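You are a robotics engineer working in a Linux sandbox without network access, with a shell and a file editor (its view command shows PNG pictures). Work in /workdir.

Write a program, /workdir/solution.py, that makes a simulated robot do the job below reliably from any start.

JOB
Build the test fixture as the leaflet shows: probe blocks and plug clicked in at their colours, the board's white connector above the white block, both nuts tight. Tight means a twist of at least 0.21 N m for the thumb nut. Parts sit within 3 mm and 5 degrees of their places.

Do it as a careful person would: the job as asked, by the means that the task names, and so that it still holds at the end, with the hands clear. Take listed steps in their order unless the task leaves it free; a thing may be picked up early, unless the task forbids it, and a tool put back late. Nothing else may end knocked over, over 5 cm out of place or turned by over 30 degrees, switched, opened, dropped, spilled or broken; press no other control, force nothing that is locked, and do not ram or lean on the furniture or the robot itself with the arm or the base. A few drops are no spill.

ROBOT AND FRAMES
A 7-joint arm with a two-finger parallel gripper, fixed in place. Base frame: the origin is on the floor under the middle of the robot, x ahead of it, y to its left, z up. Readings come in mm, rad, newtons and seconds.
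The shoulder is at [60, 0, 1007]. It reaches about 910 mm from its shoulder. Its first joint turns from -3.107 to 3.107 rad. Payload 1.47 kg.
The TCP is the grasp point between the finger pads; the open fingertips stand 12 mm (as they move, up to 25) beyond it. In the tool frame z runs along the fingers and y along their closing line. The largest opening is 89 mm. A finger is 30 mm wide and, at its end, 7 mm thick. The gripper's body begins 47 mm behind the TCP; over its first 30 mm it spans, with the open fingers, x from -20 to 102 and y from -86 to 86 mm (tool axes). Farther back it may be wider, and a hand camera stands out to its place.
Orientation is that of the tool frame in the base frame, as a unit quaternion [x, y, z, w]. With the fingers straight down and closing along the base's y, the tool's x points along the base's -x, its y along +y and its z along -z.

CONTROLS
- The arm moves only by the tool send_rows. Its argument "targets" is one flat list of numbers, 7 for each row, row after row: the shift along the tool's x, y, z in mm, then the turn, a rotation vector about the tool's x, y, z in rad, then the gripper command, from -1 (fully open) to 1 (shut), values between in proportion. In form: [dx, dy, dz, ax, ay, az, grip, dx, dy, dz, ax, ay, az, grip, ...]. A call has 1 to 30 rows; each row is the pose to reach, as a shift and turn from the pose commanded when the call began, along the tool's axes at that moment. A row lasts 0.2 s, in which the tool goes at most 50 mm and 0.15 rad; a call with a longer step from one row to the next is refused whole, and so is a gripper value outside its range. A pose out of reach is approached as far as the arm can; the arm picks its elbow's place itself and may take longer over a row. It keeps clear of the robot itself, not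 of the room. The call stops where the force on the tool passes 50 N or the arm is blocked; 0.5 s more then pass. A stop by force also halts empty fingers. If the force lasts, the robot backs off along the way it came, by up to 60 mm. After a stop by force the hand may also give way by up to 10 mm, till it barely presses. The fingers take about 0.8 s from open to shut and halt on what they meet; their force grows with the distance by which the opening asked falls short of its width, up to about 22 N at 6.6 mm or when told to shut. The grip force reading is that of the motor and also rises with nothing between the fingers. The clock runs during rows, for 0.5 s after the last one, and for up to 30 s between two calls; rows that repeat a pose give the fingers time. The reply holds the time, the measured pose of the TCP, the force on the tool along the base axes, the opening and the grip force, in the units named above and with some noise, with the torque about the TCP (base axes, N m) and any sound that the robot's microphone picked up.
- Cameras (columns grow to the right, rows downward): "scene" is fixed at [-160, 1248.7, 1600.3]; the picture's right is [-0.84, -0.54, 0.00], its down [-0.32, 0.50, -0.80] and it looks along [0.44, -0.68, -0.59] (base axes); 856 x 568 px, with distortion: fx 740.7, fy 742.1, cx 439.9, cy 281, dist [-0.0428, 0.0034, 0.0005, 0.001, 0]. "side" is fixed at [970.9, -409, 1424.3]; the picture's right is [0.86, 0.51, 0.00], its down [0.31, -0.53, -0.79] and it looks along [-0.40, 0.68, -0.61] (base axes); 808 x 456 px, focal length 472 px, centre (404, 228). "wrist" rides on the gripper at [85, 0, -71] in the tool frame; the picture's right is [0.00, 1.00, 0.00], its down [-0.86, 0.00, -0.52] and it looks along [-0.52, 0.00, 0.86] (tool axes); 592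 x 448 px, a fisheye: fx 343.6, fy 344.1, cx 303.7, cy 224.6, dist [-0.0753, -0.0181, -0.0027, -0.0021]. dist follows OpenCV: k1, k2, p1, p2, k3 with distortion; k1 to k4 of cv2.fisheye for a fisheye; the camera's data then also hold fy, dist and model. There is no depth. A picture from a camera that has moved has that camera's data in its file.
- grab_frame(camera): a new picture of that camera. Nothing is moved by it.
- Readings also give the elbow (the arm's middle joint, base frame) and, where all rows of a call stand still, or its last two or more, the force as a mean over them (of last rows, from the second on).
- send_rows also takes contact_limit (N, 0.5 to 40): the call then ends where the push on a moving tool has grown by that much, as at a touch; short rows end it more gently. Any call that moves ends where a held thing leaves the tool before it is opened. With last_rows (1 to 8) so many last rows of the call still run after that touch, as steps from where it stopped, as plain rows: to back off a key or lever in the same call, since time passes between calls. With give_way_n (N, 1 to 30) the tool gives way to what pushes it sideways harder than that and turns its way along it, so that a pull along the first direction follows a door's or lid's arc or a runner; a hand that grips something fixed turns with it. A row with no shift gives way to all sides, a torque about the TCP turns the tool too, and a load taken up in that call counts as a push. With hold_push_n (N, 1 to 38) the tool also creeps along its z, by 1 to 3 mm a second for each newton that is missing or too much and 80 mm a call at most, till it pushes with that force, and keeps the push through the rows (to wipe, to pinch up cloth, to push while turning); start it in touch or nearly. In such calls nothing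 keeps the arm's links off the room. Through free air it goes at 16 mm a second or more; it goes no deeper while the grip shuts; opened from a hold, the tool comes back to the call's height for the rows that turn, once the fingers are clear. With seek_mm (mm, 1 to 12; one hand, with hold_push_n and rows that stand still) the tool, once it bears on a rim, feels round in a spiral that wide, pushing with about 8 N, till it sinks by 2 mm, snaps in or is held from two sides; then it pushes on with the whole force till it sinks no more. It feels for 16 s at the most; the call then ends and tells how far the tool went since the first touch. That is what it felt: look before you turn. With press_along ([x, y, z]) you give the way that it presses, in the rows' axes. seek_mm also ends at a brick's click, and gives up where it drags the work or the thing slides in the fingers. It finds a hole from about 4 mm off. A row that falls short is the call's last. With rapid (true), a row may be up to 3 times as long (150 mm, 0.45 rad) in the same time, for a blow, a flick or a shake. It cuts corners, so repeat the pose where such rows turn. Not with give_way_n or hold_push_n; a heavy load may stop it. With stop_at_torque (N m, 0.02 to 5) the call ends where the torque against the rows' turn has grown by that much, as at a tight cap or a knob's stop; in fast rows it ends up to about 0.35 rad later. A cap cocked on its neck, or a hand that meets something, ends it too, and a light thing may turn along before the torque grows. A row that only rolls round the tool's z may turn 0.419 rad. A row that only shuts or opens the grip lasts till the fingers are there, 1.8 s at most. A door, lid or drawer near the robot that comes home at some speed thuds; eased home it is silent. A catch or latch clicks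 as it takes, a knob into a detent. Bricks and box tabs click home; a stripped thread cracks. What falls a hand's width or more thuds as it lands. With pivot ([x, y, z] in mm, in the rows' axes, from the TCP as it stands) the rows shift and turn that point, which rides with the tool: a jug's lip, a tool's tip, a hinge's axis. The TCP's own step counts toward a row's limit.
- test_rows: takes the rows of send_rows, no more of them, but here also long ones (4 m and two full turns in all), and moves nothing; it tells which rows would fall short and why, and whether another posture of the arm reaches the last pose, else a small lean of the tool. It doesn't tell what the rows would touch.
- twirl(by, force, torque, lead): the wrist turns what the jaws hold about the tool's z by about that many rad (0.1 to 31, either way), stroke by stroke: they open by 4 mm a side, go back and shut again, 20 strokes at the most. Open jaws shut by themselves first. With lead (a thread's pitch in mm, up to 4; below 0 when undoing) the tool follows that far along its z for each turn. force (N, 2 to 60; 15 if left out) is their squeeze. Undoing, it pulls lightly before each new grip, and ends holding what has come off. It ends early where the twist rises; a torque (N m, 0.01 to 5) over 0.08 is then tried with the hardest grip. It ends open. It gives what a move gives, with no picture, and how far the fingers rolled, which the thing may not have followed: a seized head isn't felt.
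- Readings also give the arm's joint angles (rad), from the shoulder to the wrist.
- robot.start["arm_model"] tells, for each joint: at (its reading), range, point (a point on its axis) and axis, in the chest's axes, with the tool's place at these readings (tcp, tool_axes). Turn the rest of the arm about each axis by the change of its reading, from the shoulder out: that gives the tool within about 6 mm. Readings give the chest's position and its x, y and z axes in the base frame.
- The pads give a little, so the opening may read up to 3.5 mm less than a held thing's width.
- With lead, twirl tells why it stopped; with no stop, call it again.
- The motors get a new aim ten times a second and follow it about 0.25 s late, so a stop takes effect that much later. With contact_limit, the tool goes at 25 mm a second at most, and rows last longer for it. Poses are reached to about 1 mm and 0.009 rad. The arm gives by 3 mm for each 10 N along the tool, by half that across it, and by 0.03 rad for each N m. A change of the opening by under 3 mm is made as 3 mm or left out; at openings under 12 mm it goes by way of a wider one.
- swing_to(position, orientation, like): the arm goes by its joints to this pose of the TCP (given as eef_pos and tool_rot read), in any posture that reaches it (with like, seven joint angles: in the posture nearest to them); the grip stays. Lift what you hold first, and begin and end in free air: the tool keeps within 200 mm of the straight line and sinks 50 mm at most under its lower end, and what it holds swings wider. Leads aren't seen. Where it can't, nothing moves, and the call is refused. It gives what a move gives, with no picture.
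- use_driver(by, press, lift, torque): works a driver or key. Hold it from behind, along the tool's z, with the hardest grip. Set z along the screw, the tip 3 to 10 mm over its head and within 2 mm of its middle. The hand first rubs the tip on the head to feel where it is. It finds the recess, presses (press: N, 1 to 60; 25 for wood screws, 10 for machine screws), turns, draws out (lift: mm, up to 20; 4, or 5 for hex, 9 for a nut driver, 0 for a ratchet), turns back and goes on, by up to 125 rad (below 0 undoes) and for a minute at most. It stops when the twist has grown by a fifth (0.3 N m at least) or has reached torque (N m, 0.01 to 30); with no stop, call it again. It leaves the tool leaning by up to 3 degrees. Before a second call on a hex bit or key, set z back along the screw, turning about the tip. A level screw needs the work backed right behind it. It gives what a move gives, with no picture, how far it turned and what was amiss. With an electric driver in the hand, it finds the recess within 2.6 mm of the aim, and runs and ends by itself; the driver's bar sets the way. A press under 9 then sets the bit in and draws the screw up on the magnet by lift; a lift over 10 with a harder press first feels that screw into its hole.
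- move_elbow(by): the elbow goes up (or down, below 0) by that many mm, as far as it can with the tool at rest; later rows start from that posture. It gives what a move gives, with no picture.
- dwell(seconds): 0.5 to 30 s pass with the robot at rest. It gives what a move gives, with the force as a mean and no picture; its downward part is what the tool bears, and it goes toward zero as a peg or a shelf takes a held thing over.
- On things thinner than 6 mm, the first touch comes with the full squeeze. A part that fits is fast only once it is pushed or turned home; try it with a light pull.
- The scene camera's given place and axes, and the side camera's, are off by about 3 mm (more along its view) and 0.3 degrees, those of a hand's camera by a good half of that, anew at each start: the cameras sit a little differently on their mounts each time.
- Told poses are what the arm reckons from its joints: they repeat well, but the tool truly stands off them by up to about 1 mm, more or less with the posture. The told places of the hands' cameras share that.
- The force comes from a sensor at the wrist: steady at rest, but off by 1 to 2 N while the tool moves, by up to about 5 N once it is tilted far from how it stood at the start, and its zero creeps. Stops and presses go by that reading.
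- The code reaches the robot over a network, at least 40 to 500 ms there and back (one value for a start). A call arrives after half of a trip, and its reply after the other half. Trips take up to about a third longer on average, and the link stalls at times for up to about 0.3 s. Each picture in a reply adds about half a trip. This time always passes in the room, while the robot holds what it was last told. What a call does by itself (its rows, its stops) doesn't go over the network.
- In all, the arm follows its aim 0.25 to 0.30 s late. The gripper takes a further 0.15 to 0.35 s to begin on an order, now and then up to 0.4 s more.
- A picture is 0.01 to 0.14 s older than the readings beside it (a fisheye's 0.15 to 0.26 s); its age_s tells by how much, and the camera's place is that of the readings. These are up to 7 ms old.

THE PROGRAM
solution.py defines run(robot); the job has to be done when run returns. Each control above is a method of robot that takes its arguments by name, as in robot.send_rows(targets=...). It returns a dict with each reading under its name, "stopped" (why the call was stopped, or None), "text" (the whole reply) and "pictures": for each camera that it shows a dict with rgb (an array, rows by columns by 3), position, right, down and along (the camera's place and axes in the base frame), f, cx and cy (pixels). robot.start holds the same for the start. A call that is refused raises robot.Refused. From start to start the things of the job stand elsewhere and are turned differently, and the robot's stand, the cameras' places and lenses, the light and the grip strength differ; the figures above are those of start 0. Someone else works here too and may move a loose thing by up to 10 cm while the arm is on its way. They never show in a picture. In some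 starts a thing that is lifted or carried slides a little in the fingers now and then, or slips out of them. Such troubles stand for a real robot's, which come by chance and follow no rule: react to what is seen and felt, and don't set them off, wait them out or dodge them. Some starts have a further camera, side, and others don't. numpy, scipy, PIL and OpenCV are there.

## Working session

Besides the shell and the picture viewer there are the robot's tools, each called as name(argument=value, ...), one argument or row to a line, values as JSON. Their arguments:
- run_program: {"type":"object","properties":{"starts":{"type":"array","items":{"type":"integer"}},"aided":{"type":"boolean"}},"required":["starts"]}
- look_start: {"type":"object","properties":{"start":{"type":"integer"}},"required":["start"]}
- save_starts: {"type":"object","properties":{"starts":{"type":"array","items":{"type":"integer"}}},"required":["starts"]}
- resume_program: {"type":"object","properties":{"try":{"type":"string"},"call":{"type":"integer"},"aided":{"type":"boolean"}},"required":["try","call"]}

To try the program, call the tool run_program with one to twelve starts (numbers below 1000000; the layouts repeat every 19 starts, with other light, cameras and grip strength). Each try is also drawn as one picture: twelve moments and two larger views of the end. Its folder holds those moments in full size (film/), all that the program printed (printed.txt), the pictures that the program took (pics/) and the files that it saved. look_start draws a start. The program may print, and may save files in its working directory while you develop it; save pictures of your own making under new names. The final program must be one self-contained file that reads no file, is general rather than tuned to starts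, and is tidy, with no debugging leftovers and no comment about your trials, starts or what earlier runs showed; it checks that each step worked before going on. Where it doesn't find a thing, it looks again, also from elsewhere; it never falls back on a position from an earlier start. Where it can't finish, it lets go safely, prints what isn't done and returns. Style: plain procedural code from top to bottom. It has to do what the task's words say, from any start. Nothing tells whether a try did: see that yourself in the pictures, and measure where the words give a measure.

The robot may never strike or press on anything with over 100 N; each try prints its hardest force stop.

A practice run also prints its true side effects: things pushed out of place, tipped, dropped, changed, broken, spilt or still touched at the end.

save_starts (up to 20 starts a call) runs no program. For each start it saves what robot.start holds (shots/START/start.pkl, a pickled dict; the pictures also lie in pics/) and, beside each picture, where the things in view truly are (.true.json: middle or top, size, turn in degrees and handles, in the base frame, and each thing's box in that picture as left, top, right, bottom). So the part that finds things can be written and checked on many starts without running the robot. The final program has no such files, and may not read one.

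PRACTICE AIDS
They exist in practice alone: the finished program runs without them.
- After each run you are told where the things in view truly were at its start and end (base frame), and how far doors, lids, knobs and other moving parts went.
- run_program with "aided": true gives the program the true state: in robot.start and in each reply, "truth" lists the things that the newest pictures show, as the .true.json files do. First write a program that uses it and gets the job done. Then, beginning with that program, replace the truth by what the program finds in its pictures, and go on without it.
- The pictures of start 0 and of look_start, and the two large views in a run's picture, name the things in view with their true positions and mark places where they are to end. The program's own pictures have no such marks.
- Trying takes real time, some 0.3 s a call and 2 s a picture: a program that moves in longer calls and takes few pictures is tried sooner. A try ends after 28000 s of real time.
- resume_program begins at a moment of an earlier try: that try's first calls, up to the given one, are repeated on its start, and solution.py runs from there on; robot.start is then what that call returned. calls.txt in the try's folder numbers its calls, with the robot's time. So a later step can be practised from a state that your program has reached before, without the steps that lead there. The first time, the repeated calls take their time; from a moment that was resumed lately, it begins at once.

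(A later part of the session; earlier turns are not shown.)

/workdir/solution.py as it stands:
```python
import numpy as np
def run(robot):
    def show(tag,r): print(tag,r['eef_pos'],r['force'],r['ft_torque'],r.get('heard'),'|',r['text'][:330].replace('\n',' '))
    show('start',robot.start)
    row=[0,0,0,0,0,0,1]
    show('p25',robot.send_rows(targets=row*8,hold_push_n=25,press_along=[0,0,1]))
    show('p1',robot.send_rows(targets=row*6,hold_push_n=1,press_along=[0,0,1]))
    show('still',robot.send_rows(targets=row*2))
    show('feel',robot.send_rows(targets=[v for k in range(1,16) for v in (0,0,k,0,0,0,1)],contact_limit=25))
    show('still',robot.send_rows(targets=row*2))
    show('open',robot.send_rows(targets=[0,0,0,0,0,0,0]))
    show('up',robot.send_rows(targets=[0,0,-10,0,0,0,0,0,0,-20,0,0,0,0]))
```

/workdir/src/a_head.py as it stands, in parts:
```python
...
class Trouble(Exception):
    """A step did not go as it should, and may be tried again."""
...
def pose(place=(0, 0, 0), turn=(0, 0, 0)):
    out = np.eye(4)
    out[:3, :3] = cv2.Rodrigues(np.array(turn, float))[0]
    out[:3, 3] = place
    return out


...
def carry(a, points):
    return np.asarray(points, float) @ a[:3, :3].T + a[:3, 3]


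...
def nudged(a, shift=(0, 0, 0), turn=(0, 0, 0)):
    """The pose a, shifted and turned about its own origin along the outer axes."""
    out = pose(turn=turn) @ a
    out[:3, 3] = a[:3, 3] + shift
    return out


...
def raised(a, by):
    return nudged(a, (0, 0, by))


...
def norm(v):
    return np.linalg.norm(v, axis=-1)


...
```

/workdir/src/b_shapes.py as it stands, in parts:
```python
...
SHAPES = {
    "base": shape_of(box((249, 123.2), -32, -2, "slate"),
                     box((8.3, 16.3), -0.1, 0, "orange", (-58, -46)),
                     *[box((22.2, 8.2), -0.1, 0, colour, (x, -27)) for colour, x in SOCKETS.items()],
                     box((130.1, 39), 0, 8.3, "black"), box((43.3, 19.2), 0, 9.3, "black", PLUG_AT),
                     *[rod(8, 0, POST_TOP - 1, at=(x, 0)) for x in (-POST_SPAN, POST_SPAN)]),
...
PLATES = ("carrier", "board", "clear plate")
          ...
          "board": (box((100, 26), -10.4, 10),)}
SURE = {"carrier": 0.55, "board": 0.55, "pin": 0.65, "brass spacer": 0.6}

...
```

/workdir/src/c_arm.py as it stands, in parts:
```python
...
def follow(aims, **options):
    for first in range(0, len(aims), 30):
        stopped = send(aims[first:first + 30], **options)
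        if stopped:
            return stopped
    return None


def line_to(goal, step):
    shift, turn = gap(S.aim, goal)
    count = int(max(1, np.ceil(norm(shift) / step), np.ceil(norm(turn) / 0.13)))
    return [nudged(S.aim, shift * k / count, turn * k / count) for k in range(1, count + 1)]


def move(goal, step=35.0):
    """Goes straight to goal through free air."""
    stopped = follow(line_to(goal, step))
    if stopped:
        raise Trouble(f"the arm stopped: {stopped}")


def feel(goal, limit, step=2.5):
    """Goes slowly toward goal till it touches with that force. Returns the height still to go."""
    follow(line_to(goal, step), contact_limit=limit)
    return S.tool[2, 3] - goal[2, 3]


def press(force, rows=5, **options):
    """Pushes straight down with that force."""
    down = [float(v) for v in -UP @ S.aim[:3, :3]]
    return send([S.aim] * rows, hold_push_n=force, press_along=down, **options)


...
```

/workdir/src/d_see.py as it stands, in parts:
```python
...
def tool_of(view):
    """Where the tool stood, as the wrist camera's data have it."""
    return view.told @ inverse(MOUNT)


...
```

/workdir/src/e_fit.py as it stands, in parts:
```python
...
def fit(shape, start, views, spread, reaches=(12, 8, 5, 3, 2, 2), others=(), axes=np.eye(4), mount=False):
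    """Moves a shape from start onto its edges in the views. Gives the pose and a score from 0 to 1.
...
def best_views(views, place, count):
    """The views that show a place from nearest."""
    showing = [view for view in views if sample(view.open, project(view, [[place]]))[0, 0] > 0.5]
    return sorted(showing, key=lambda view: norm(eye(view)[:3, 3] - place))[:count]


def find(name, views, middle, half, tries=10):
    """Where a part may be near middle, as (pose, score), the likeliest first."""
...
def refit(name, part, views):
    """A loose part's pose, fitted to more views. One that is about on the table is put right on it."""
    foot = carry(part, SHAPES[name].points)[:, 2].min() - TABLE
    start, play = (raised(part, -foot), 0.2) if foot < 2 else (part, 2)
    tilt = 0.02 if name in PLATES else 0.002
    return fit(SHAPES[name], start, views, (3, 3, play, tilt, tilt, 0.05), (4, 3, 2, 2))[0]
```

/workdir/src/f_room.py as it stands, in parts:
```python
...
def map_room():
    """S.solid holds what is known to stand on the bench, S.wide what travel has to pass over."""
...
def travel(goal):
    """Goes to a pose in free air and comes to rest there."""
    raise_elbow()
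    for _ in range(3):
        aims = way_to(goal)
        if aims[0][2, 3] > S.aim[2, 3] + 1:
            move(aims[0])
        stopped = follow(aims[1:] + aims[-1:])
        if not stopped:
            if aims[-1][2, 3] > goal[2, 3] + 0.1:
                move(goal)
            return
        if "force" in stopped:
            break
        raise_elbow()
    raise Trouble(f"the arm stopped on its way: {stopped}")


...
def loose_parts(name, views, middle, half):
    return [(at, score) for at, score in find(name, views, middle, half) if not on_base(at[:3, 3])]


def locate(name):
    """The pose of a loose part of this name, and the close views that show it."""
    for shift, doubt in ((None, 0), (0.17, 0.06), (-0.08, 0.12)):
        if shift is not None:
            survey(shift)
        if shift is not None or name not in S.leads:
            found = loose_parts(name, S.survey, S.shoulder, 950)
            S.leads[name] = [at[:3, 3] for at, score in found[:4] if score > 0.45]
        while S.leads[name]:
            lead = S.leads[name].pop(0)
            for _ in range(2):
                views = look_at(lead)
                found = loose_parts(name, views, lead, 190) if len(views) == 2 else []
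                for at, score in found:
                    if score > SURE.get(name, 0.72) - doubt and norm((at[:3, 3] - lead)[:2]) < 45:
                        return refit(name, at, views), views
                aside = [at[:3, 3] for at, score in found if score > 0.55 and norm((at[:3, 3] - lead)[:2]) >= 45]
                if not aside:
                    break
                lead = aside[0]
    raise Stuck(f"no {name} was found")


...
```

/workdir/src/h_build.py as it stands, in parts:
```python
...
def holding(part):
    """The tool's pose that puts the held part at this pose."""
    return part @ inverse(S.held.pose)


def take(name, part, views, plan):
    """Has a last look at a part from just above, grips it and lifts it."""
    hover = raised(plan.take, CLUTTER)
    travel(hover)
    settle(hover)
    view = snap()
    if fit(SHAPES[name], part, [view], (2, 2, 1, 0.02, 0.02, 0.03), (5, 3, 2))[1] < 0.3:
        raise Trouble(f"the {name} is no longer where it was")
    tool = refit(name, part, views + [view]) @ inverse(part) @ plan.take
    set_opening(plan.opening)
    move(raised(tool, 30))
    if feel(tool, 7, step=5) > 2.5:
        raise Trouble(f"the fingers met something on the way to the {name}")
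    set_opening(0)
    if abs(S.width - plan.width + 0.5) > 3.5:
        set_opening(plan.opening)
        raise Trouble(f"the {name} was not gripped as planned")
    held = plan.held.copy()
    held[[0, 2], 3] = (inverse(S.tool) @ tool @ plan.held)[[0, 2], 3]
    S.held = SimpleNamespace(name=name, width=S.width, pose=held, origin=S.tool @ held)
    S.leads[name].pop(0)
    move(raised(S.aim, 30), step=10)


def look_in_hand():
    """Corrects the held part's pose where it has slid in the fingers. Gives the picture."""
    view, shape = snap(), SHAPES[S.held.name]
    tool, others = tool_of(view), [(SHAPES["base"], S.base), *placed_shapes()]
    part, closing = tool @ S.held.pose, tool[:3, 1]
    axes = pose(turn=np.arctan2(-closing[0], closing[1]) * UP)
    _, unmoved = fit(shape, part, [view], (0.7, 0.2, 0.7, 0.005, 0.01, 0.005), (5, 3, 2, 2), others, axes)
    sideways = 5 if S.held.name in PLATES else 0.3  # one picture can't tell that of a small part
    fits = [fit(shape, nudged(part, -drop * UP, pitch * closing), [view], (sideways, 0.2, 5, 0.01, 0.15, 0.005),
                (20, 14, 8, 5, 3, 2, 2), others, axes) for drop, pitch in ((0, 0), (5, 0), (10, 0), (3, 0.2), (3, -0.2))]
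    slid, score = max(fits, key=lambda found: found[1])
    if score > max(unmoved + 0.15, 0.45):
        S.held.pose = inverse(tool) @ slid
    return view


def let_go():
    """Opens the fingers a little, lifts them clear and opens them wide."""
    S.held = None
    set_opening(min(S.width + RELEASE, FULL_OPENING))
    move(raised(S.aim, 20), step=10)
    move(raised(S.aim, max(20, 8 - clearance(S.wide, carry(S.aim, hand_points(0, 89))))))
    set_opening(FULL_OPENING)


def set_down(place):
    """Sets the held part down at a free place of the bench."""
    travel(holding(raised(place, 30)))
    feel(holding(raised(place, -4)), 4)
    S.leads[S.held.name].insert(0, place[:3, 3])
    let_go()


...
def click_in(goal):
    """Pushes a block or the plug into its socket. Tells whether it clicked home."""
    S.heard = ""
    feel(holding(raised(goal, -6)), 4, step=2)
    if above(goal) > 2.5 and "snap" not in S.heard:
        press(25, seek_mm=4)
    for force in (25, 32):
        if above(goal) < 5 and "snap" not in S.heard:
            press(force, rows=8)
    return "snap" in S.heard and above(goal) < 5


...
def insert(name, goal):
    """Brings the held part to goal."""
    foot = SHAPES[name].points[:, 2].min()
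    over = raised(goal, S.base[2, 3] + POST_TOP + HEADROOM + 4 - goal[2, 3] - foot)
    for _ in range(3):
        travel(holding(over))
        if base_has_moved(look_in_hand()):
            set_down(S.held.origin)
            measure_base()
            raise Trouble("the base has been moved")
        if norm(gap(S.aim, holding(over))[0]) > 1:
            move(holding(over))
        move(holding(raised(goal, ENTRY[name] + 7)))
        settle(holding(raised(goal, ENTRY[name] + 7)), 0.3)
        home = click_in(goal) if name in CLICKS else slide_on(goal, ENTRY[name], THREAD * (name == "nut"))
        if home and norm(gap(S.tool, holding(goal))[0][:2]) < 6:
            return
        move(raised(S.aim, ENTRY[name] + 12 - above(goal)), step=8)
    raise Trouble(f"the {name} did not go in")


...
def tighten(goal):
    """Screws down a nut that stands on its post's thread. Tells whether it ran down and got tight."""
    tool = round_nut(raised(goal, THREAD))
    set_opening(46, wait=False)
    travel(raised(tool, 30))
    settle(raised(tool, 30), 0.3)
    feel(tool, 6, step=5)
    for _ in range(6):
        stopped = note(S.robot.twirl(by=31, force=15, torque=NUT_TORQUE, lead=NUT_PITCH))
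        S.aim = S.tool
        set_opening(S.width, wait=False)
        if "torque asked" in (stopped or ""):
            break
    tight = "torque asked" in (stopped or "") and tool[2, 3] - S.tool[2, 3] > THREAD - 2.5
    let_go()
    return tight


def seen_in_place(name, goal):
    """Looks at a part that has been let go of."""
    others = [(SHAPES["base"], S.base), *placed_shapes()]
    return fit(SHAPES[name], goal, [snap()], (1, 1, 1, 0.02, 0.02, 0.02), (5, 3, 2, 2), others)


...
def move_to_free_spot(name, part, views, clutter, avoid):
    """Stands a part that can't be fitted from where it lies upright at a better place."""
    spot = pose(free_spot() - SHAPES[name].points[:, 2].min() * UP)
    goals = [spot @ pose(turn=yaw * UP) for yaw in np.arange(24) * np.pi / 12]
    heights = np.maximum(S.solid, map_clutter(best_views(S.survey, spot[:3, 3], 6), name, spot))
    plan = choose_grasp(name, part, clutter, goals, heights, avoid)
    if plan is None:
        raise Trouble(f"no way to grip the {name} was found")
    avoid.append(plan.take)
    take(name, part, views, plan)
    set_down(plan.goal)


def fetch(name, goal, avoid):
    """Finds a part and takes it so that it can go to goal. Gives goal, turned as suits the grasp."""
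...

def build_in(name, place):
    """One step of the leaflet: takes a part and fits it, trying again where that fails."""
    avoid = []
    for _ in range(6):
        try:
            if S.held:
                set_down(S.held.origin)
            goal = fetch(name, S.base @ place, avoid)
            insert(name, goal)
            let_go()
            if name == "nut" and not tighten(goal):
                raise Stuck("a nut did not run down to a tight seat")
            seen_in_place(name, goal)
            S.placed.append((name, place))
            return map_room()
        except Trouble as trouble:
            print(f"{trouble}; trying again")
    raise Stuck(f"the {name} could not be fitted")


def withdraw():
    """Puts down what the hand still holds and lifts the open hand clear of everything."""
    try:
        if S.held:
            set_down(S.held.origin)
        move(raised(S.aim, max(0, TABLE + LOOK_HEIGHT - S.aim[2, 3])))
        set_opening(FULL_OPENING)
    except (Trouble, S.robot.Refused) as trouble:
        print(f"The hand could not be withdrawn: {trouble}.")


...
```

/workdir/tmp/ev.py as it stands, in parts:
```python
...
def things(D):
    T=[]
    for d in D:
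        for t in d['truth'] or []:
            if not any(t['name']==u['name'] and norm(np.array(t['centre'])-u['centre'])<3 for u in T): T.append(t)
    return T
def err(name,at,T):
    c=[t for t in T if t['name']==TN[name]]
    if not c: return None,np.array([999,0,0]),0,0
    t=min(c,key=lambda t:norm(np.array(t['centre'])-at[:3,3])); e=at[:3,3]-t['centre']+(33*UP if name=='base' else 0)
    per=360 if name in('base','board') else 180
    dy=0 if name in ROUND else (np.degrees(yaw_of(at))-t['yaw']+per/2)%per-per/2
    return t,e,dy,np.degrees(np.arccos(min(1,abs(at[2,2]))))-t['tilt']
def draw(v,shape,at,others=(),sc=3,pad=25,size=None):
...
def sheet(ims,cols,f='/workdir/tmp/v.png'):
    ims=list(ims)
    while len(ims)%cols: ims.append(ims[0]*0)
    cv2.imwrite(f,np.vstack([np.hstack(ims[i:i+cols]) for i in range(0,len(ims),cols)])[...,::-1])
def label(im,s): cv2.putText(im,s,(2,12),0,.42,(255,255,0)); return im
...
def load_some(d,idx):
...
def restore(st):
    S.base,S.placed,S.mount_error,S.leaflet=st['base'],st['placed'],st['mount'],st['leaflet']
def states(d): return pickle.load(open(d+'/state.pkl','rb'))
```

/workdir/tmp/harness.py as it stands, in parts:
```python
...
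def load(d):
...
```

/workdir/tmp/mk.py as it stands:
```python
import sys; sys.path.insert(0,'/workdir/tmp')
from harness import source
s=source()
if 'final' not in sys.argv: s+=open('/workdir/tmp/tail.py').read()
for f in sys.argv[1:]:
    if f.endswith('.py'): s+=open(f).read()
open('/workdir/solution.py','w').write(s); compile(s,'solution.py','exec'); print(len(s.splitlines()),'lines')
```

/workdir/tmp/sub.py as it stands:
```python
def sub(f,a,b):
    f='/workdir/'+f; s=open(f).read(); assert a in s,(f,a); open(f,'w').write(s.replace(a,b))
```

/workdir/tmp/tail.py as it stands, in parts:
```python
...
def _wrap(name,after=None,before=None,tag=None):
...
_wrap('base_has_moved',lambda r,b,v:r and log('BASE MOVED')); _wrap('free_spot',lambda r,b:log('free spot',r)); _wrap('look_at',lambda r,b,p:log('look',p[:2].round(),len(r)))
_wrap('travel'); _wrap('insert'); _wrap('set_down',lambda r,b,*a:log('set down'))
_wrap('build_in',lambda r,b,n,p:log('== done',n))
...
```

```bash
cd /workdir && cat tmp/t18.py | head -30; tail -n 22 runs/017_start76/log.txt | cut -c1-200; cat > tmp/t19.py <<'E'
from ev import *
d='runs/017_start39'
st=states(d); restore(st[0])
D=load_some(d,lambda k,m:m['tag']=='look plug')
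ims=[]
for a in range(0,len(D),2):
    V=[x['v'] for x in D[a:a+2]]
    f=find('plug',V,np.array([611,172,740.]),190)
    print(a,[(at[:3,3].round(),round(s,2),round(at[2,2],1)) for at,s in f[:3]])
    if a==0:
        for v in V: ims.append(draw(v,SHAPES['plug'],f[0][0],size=400,pad=60))
sheet(ims,2)
E
python tmp/t19.py
```

```text
exec(open('/workdir/tmp/ev.py').read())
ims=[]
r='runs/016_start43'; restore(states(r)[0]); D=load_some(r,lambda k,m:m['tag']=='look brass spacer' and 280<m['call']<340 and m['cam']=='wrist')
for i in range(0,len(D),2):
    V=[d['v'] for d in D[i:i+2]]; mid=(eye(V[0])[:3,3]+eye(V[1])[:3,3])/2; F=find('brass spacer',V,mid,190); print(D[i]['call'],[(a[:3,3].round(),round(s,2),round(a[2,2])) for a,s in F[:3]])
    if F: ims+=[label(draw(v,SHAPES['brass spacer'],F[0][0],size=290),f'{F[0][1]:.2f}') for v in V]
for r,call in(('runs/016_start46',217),('runs/016_start43',161)):
    st=[s for s in states(r) if s['what']=='inhand' and s['call']==call][0]; restore(st); v=load_some(r,[st['pic']])[0]['v']; n=st['held']['name']
    ims+=[label(draw(v,SHAPES[n],tool_of(v)@h,size=290,pad=30),t) for h,t in((st['before'],'before'),(st['held']['pose'],'after'))]
sheet(ims,5)
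[174 288s] inhand err [ 0.09 -0.02  1.42] tilt 0/1 dyaw 0.3 SLID [-0.07 -0.11 -3.74] [  0.03 -12.49   0.02] err [ 0.18 -0.16  5.16] tilt 13/1 dyaw 0.4
[181 298s]   feel left 15.4 part [16.81  0.33 30.37] F [-0.2 -0.1  0.5] w 34.0 stopped in row 7: the force on the tool changed by as much as was asked; the commanded pos 
[182 313s]   press part [13.34  0.28 27.66] F [-0.1 -0.1  1.9] w 34.0 stopped in row 5: it sank and bears again, or is held from two sides; the commanded pose i 
[188 320s] inhand err [-0.6  -0.4   3.66] tilt 0/12 dyaw 0.4 
[194 328s]   feel left 14.9 part [17.01  0.39 29.87] F [-0.7 -0.2  1.5] w 34.0 stopped in row 8: the force on the tool changed by as much as was asked; the commanded pos 
[195 345s]   press part [13.49  0.34 26.95] F [0.6 0.4 2.2] w 34.0 stopped in row 5: it sank and bears again, or is held from two sides; the commanded pose i 
[200 350s] inhand err [-1.2  -0.19  3.44] tilt 0/12 dyaw 0.6 
[206 359s]   feel left 14.7 part [17.79  0.29 29.67] F [-0.5  0.3  0.6] w 34.0 stopped in row 8: the force on the tool changed by as much as was asked; the commanded pos 
[207 375s]   press part [14.02  0.61 26.52] F [ 0.  -0.4  1.9] w 34.0 stopped in row 5: it sank and bears again, or is held from two sides; the commanded pose i 
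[208 376s] !! insert the blue block did not go in
[208 376s] !! travel no free way was found
[208 376s] !! set_down no free way was found
[208 376s] !! travel no free way was found
[208 376s] !! set_down no free way was found
[208 376s] !! travel no free way was found
[208 376s] !! set_down no free way was found
[208 376s] !! travel no free way was found
[208 376s] !! set_down no free way was found
[208 376s] !! travel no free way was found
[208 376s] !! set_down no free way was found
[208 376s] !! travel no free way was found
[208 376s] !! set_down no free way was found
0 [(array([611., 171., 753.]), np.float64(0.71), np.float64(1.0)), (array([556., 368., 755.]), np.float64(0.09), np.float64(1.0)), (array([547., 349., 745.]), np.float64(0.06), np.float64(-0.0))]
2 [(array([610., 172., 753.]), np.float64(0.99), np.float64(1.0))]
4 [(array([610., 171., 753.]), np.float64(0.98), np.float64(1.0))]
6 [(array([611., 171., 752.]), np.float64(0.65), np.float64(1.0)), (array([563., 333., 757.]), np.float64(0.14), np.float64(1.0)), (array([555., 369., 755.]), np.float64(0.09), np.float64(1.0))]
8 [(array([611., 171., 754.]), np.float64(0.7), np.float64(1.0)), (array([563., 332., 759.]), np.float64(0.14), np.float64(1.0)), (array([555., 369., 754.]), np.float64(0.09), np.float64(1.0))]
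```

View /workdir/tmp/v.png

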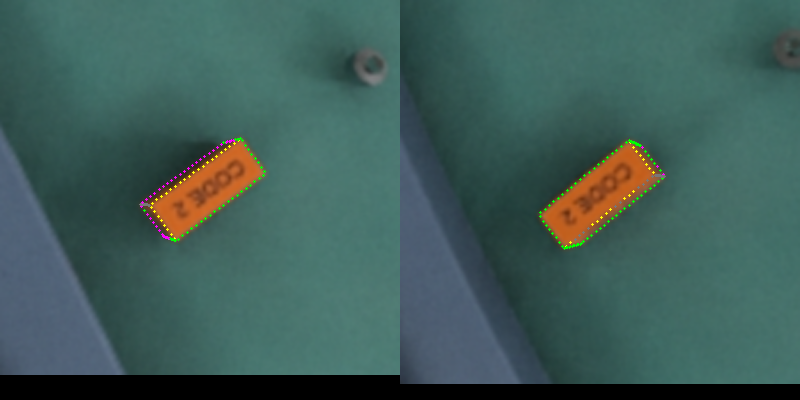

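```bash
cd /workdir && cat > tmp/t20.py <<'E'
from ev import *
import collections
names=[n for n in SHAPES if n!='base']
out=[]
for d in sorted(glob.glob('runs/01[567]_start*')):
    st=states(d); restore(st[0])
    meta=pickle.load(open(d+'/meta.pkl','rb'))
    idx=[k for k,m in enumerate(meta) if m['tag'].startswith('look') and m['cam']=='wrist']
    pairs=[(a,b) for a,b in zip(idx[::2],idx[1::2]) if b==a+1][:14:2 if '017' in d else 1]
    for a,b in pairs:
        D=load_some(d,[a,b]); V=[x['v'] for x in D]; T=things(D)
        mid=(eye(V[0])[:3,3]+eye(V[1])[:3,3])/2
        for n in names:
            if n in PLATES and D[0]['tag'][5:] not in PLATES: continue
            for at,s in loose_parts(n,V,mid,110):
                t,e,dy,dt=err(n,at,T)
                out.append((n,norm(e[:2])<6,s,d,a,at[:3,3].round()))
    pickle.dump(out,open('tmp/t20.pkl','wb'))
for n in names:
    tr=sorted(round(float(o[2]),2) for o in out if o[0]==n and o[1]); fa=sorted(round(float(o[2]),2) for o in out if o[0]==n and not o[1])
    print(n,len(tr),'true low',tr[:10],'false high',fa[-8:])
E
timeout 570 python tmp/t20.py > tmp/t20.txt 2>&1 &
cat > tmp/t21.py <<'E'
from ev import *
ims=[]
for d in ('runs/016_start43','runs/017_start76'):
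  for st in [s for s in states(d) if s['what']=='inhand'][:16 if '016' in d else 4]:
    n=st['held']['name']
    if n in PLATES: continue
    restore(st); v=load_some(d,[st['pic']])[0]['v']
    ims.append(label(draw(v,SHAPES[n],tool_of(v)@st['before'],size=230,pad=30),n))
sheet(ims,6)
E
python tmp/t21.py
```

```text
(no output)
```

View /workdir/tmp/v.png

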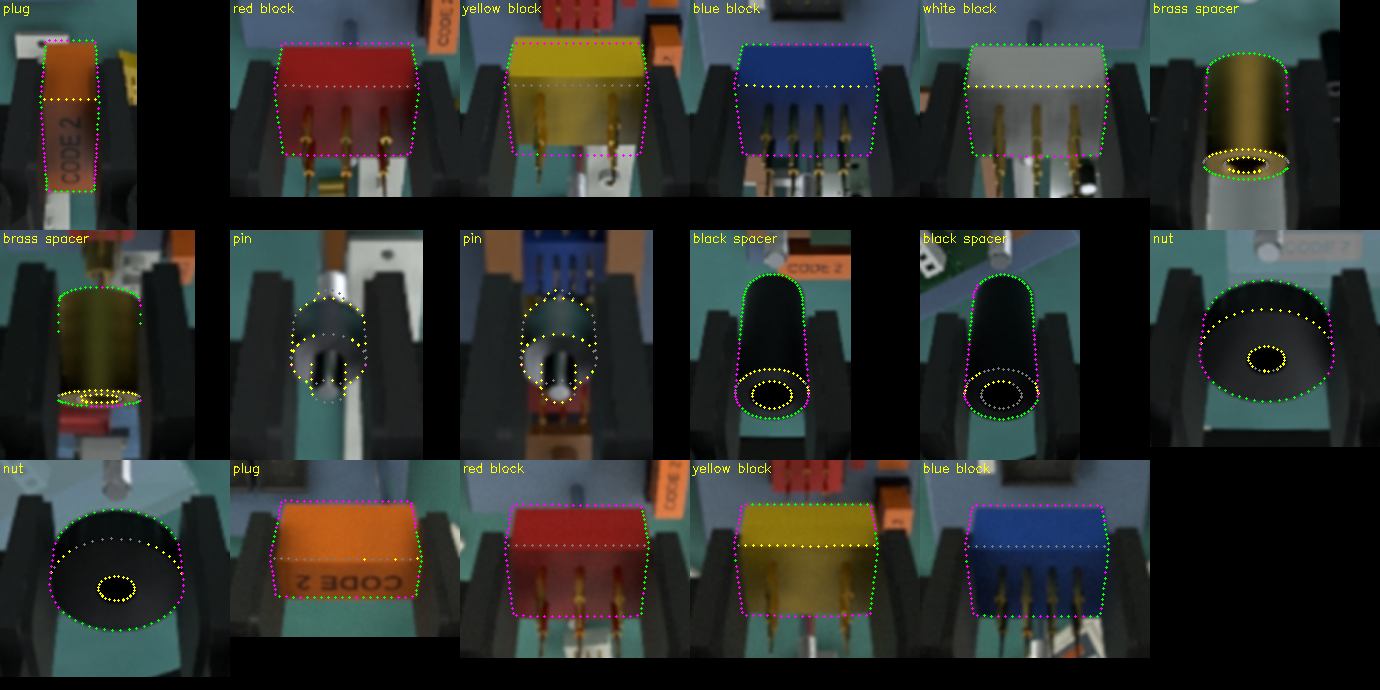

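```bash
cd /workdir && cat tmp/sub.py; sleep 400; cat tmp/t20.txt
```

```text
def sub(f,a,b):
    f='/workdir/'+f; s=open(f).read(); assert a in s,(f,a); open(f,'w').write(s.replace(a,b))
plug 15 true low [0.7, 0.7, 0.7, 0.76, 0.81, 0.86, 0.87, 0.9, 0.9, 0.92] false high [0.43, 0.44, 0.44, 0.45, 0.46, 0.48, 0.49, 0.51]
red block 5 true low [0.79, 0.81, 0.84, 0.88, 0.94] false high [0.34, 0.34, 0.35, 0.35, 0.36, 0.37, 0.38, 0.41]
yellow block 10 true low [0.78, 0.81, 0.82, 0.82, 0.82, 0.88, 0.89, 0.89, 0.92, 0.97] false high [0.29, 0.29, 0.3, 0.3, 0.31, 0.32, 0.33, 0.37]
blue block 7 true low [0.81, 0.83, 0.83, 0.83, 0.86, 0.87, 0.88] false high []
white block 17 true low [0.15, 0.33, 0.8, 0.85, 0.85, 0.86, 0.89, 0.9, 0.91, 0.93] false high [0.64, 0.64, 0.65, 0.65, 0.68, 0.68, 0.68, 0.69]
brass spacer 20 true low [0.69, 0.71, 0.73, 0.76, 0.78, 0.8, 0.89, 0.89, 0.89, 0.9] false high [0.51, 0.52, 0.52, 0.56, 0.58, 0.58, 0.61, 0.63]
carrier 2 true low [0.77, 0.82] false high [0.34, 0.35, 0.36, 0.36, 0.37, 0.37, 0.38, 0.41]
pin 24 true low [0.81, 0.89, 0.9, 0.9, 0.91, 0.91, 0.91, 0.91, 0.91, 0.94] false high [0.78, 0.78, 0.81, 0.82, 0.82, 0.82, 0.85, 0.86]
board 6 true low [0.71, 0.81, 0.81, 0.82, 0.84, 0.89] false high [0.22, 0.23, 0.3, 0.31, 0.31, 0.34, 0.36, 0.4]
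black spacer 30 true low [0.81, 0.87, 0.9, 0.91, 0.91, 0.92, 0.92, 0.94, 0.94, 0.94] false high [0.45, 0.45, 0.46, 0.5, 0.53, 0.55, 0.6, 0.62]
clear plate 1 true low [0.99] false high [0.28, 0.52, 0.64]
nut 15 true low [0.96, 0.97, 0.97, 0.97, 0.97, 0.97, 0.97, 0.98, 0.98, 0.98] false high [0.95, 0.95, 0.97, 0.97, 0.97, 0.97, 0.98, 0.98]
```

```bash
cd /workdir && cat > tmp/t22.py <<'E'
from ev import *
out=pickle.load(open('tmp/t20.pkl','rb')); ims=[]
for n,k in(('pin',10),('nut',2),('brass spacer',4),('white block',3),('black spacer',2),('clear plate',1),('plug',2)):
    fa=sorted([o for o in out if o[0]==n and not o[1]],key=lambda o:-o[2]); done=[]
    for o in fa:
        if any(o[3]==p[3] and norm(o[5]-p[5])<10 for p in done): continue
        done.append(o)
        if len(done)>k: break
        restore(states(o[3])[0]); D=load_some(o[3],[o[4],o[4]+1]); V=[x['v'] for x in D]
        mid=(eye(V[0])[:3,3]+eye(V[1])[:3,3])/2
        at,s=min(loose_parts(n,V,mid,110),key=lambda h:norm(h[0][:3,3]-o[5]))
        v=best_views(V,at[:3,3],1)[0]
        ims.append(label(draw(v,SHAPES[n],at,size=170,pad=18),f'{n[:5]} {s:.2f} {o[3][-2:]} z{at[2,3]:.0f} {abs(at[2,2]):.0f}'))
sheet(ims,8)
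E
python tmp/t22.py
```

```text
(no output)
```

View /workdir/tmp/v.png

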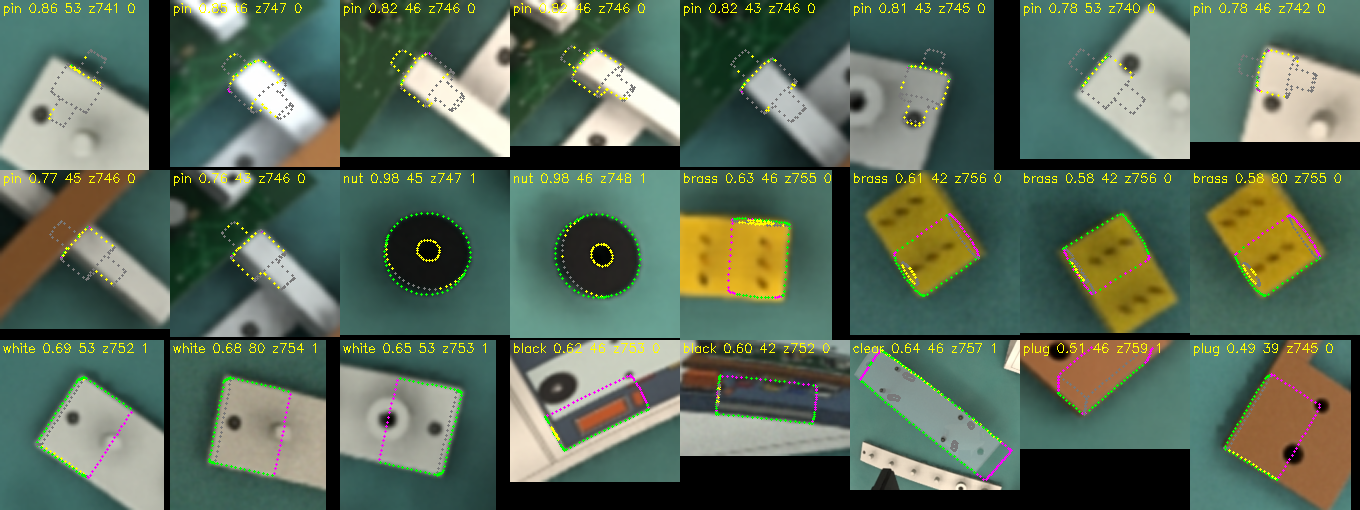

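```bash
cd /workdir && cat > tmp/e.py <<'E'
import sys; sys.path.insert(0,'/workdir/tmp')
from sub import sub
sub('src/c_arm.py','''    stopped = follow(line_to(goal, step))
    if stopped:
''','''    stopped = follow(line_to(goal, step))
    if stopped == "fell short":
        stopped = follow(line_to(goal, step))
    if stopped:
''')
sub('src/h_build.py','''            press(force, rows=8)
''','''            press(force, rows=8)
            press(1, rows=6)
''')
sub('src/e_fit.py','if foot < 2 else','if foot < 4 else')
sub('src/b_shapes.py','''SURE = {"carrier": 0.55, "board": 0.55, "pin": 0.65, "brass spacer": 0.6}''','''SURE = {"carrier": 0.55, "board": 0.55, "plug": 0.58, "white block": 0.76, "nut": 0.75, "pin": 0.7,
        "black spacer": 0.72, "clear plate": 0.72}''')
sub('src/f_room.py','SURE.get(name, 0.72)','SURE.get(name, 0.6)')
sub('src/h_build.py','''    sideways = 5 if S.held.name in PLATES else 0.3  # one picture can't tell that of a small part
    fits = [fit(shape, nudged(part, -drop * UP, pitch * closing), [view], (sideways, 0.2, 5, 0.01, 0.15, 0.005),
                (20, 14, 8, 5, 3, 2, 2), others, axes) for drop, pitch in ((0, 0), (5, 0), (10, 0), (3, 0.2), (3, -0.2))]
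    slid, score = max(fits, key=lambda found: found[1])
    if score > max(unmoved + 0.15, 0.45):
''','''    starts, spread = [(2, 0), (5, 0), (10, 0)], (0.5, 0.2, 5, 0.005, 0.01, 0.005)
    if S.held.name in PLATES:  # of a small part, one picture only tells how far it has sunk
        starts, spread = starts + [(3, 0.2), (3, -0.2)], (5, 0.2, 5, 0.01, 0.15, 0.005)
    fits = [fit(shape, nudged(part, -drop * UP, pitch * closing), [view], spread, (20, 14, 8, 5, 3, 2, 2), others, axes)
            for drop, pitch in starts]
    slid, score = max(fits, key=lambda found: found[1])
    if score > max(unmoved + 0.15, 0.45) and (S.held.name in PLATES or slid[2, 3] < part[2, 3] - 1.5):
''')
sub('src/h_build.py','origin=S.tool @ held)','taken_at=S.tool)')
sub('src/h_build.py','''def set_down(place):
    """Sets the held part down at a free place of the bench."""
    travel(holding(raised(place, 30)))
    feel(holding(raised(place, -4)), 4)
    S.leads[S.held.name].insert(0, place[:3, 3])
''','''def set_down(tool):
    """Sets the held part down at a free place of the bench, where it rests with the tool at about this pose."""
    part = tool @ S.held.pose
    sag = max(0, TABLE - carry(part, SHAPES[S.held.name].points)[:, 2].min())
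    travel(raised(tool, 30 + sag))
    feel(raised(tool, -4), 4)
    S.leads[S.held.name].insert(0, part[:3, 3])
''')
sub('src/h_build.py','set_down(S.held.origin)','set_down(S.held.taken_at)')
sub('src/h_build.py','set_down(plan.goal)','set_down(holding(plan.goal))')
sub('src/h_build.py','''    for _ in range(3):
        travel(holding(over))''','''    for _ in range(2):
        travel(holding(over))''')
E
python tmp/e.py; grep -n "origin" src/*.py tmp/tail.py | head
```

```text
src/a_head.py:51:    """The pose a, shifted and turned about its own origin along the outer axes."""
src/b_shapes.py:66:# The fixture's frame has its origin in the middle of the base's top. A part's is its own middle.
```

```bash
cd /workdir && cat > tmp/e.py <<'E'
import sys; sys.path.insert(0,'/workdir/tmp')
from sub import sub
s=open('/workdir/src/h_build.py').read()
a=s.index('def build_in'); b=s.index('def withdraw')
s=s[:a]+'''def attempt(tries, step, *args):
    """Runs a step, and runs it again where it fails."""
    for _ in range(tries - 1):
        try:
            return step(*args)
        except Trouble as trouble:
            print(f"{trouble}; trying again")
    return step(*args)


def bring(name, place, avoid):
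    """Takes a part to its place in the fixture. Gives its pose there."""
    if S.held:
        set_down(S.held.taken_at)
    goal = fetch(name, S.base @ place, avoid)
    insert(name, goal)
    return goal


def build_in(name, place):
    """One step of the leaflet."""
    goal = attempt(7, bring, name, place, [])
    attempt(2, let_go)
    if name == "nut":
        attempt(3, tighten, goal)
    seen_in_place(name, goal)
    S.placed.append((name, place))
    map_room()


'''+s[b:]
open('/workdir/src/h_build.py','w').write(s)
sub('src/h_build.py','''    let_go()
    return tight
''','''    let_go()
    if not tight:
        raise Trouble("a nut did not run down to a tight seat")
''')
sub('src/h_build.py',"Screws down a nut that stands on its post's thread. Tells whether it ran down and got tight.","Screws down a nut that stands on its post's thread till it is tight.")
sub('tmp/tail.py',"_wrap('travel');","_wrap('travel'); _wrap('move');")
E
python tmp/e.py; python tmp/mk.py
```

```text
1377 lines
```

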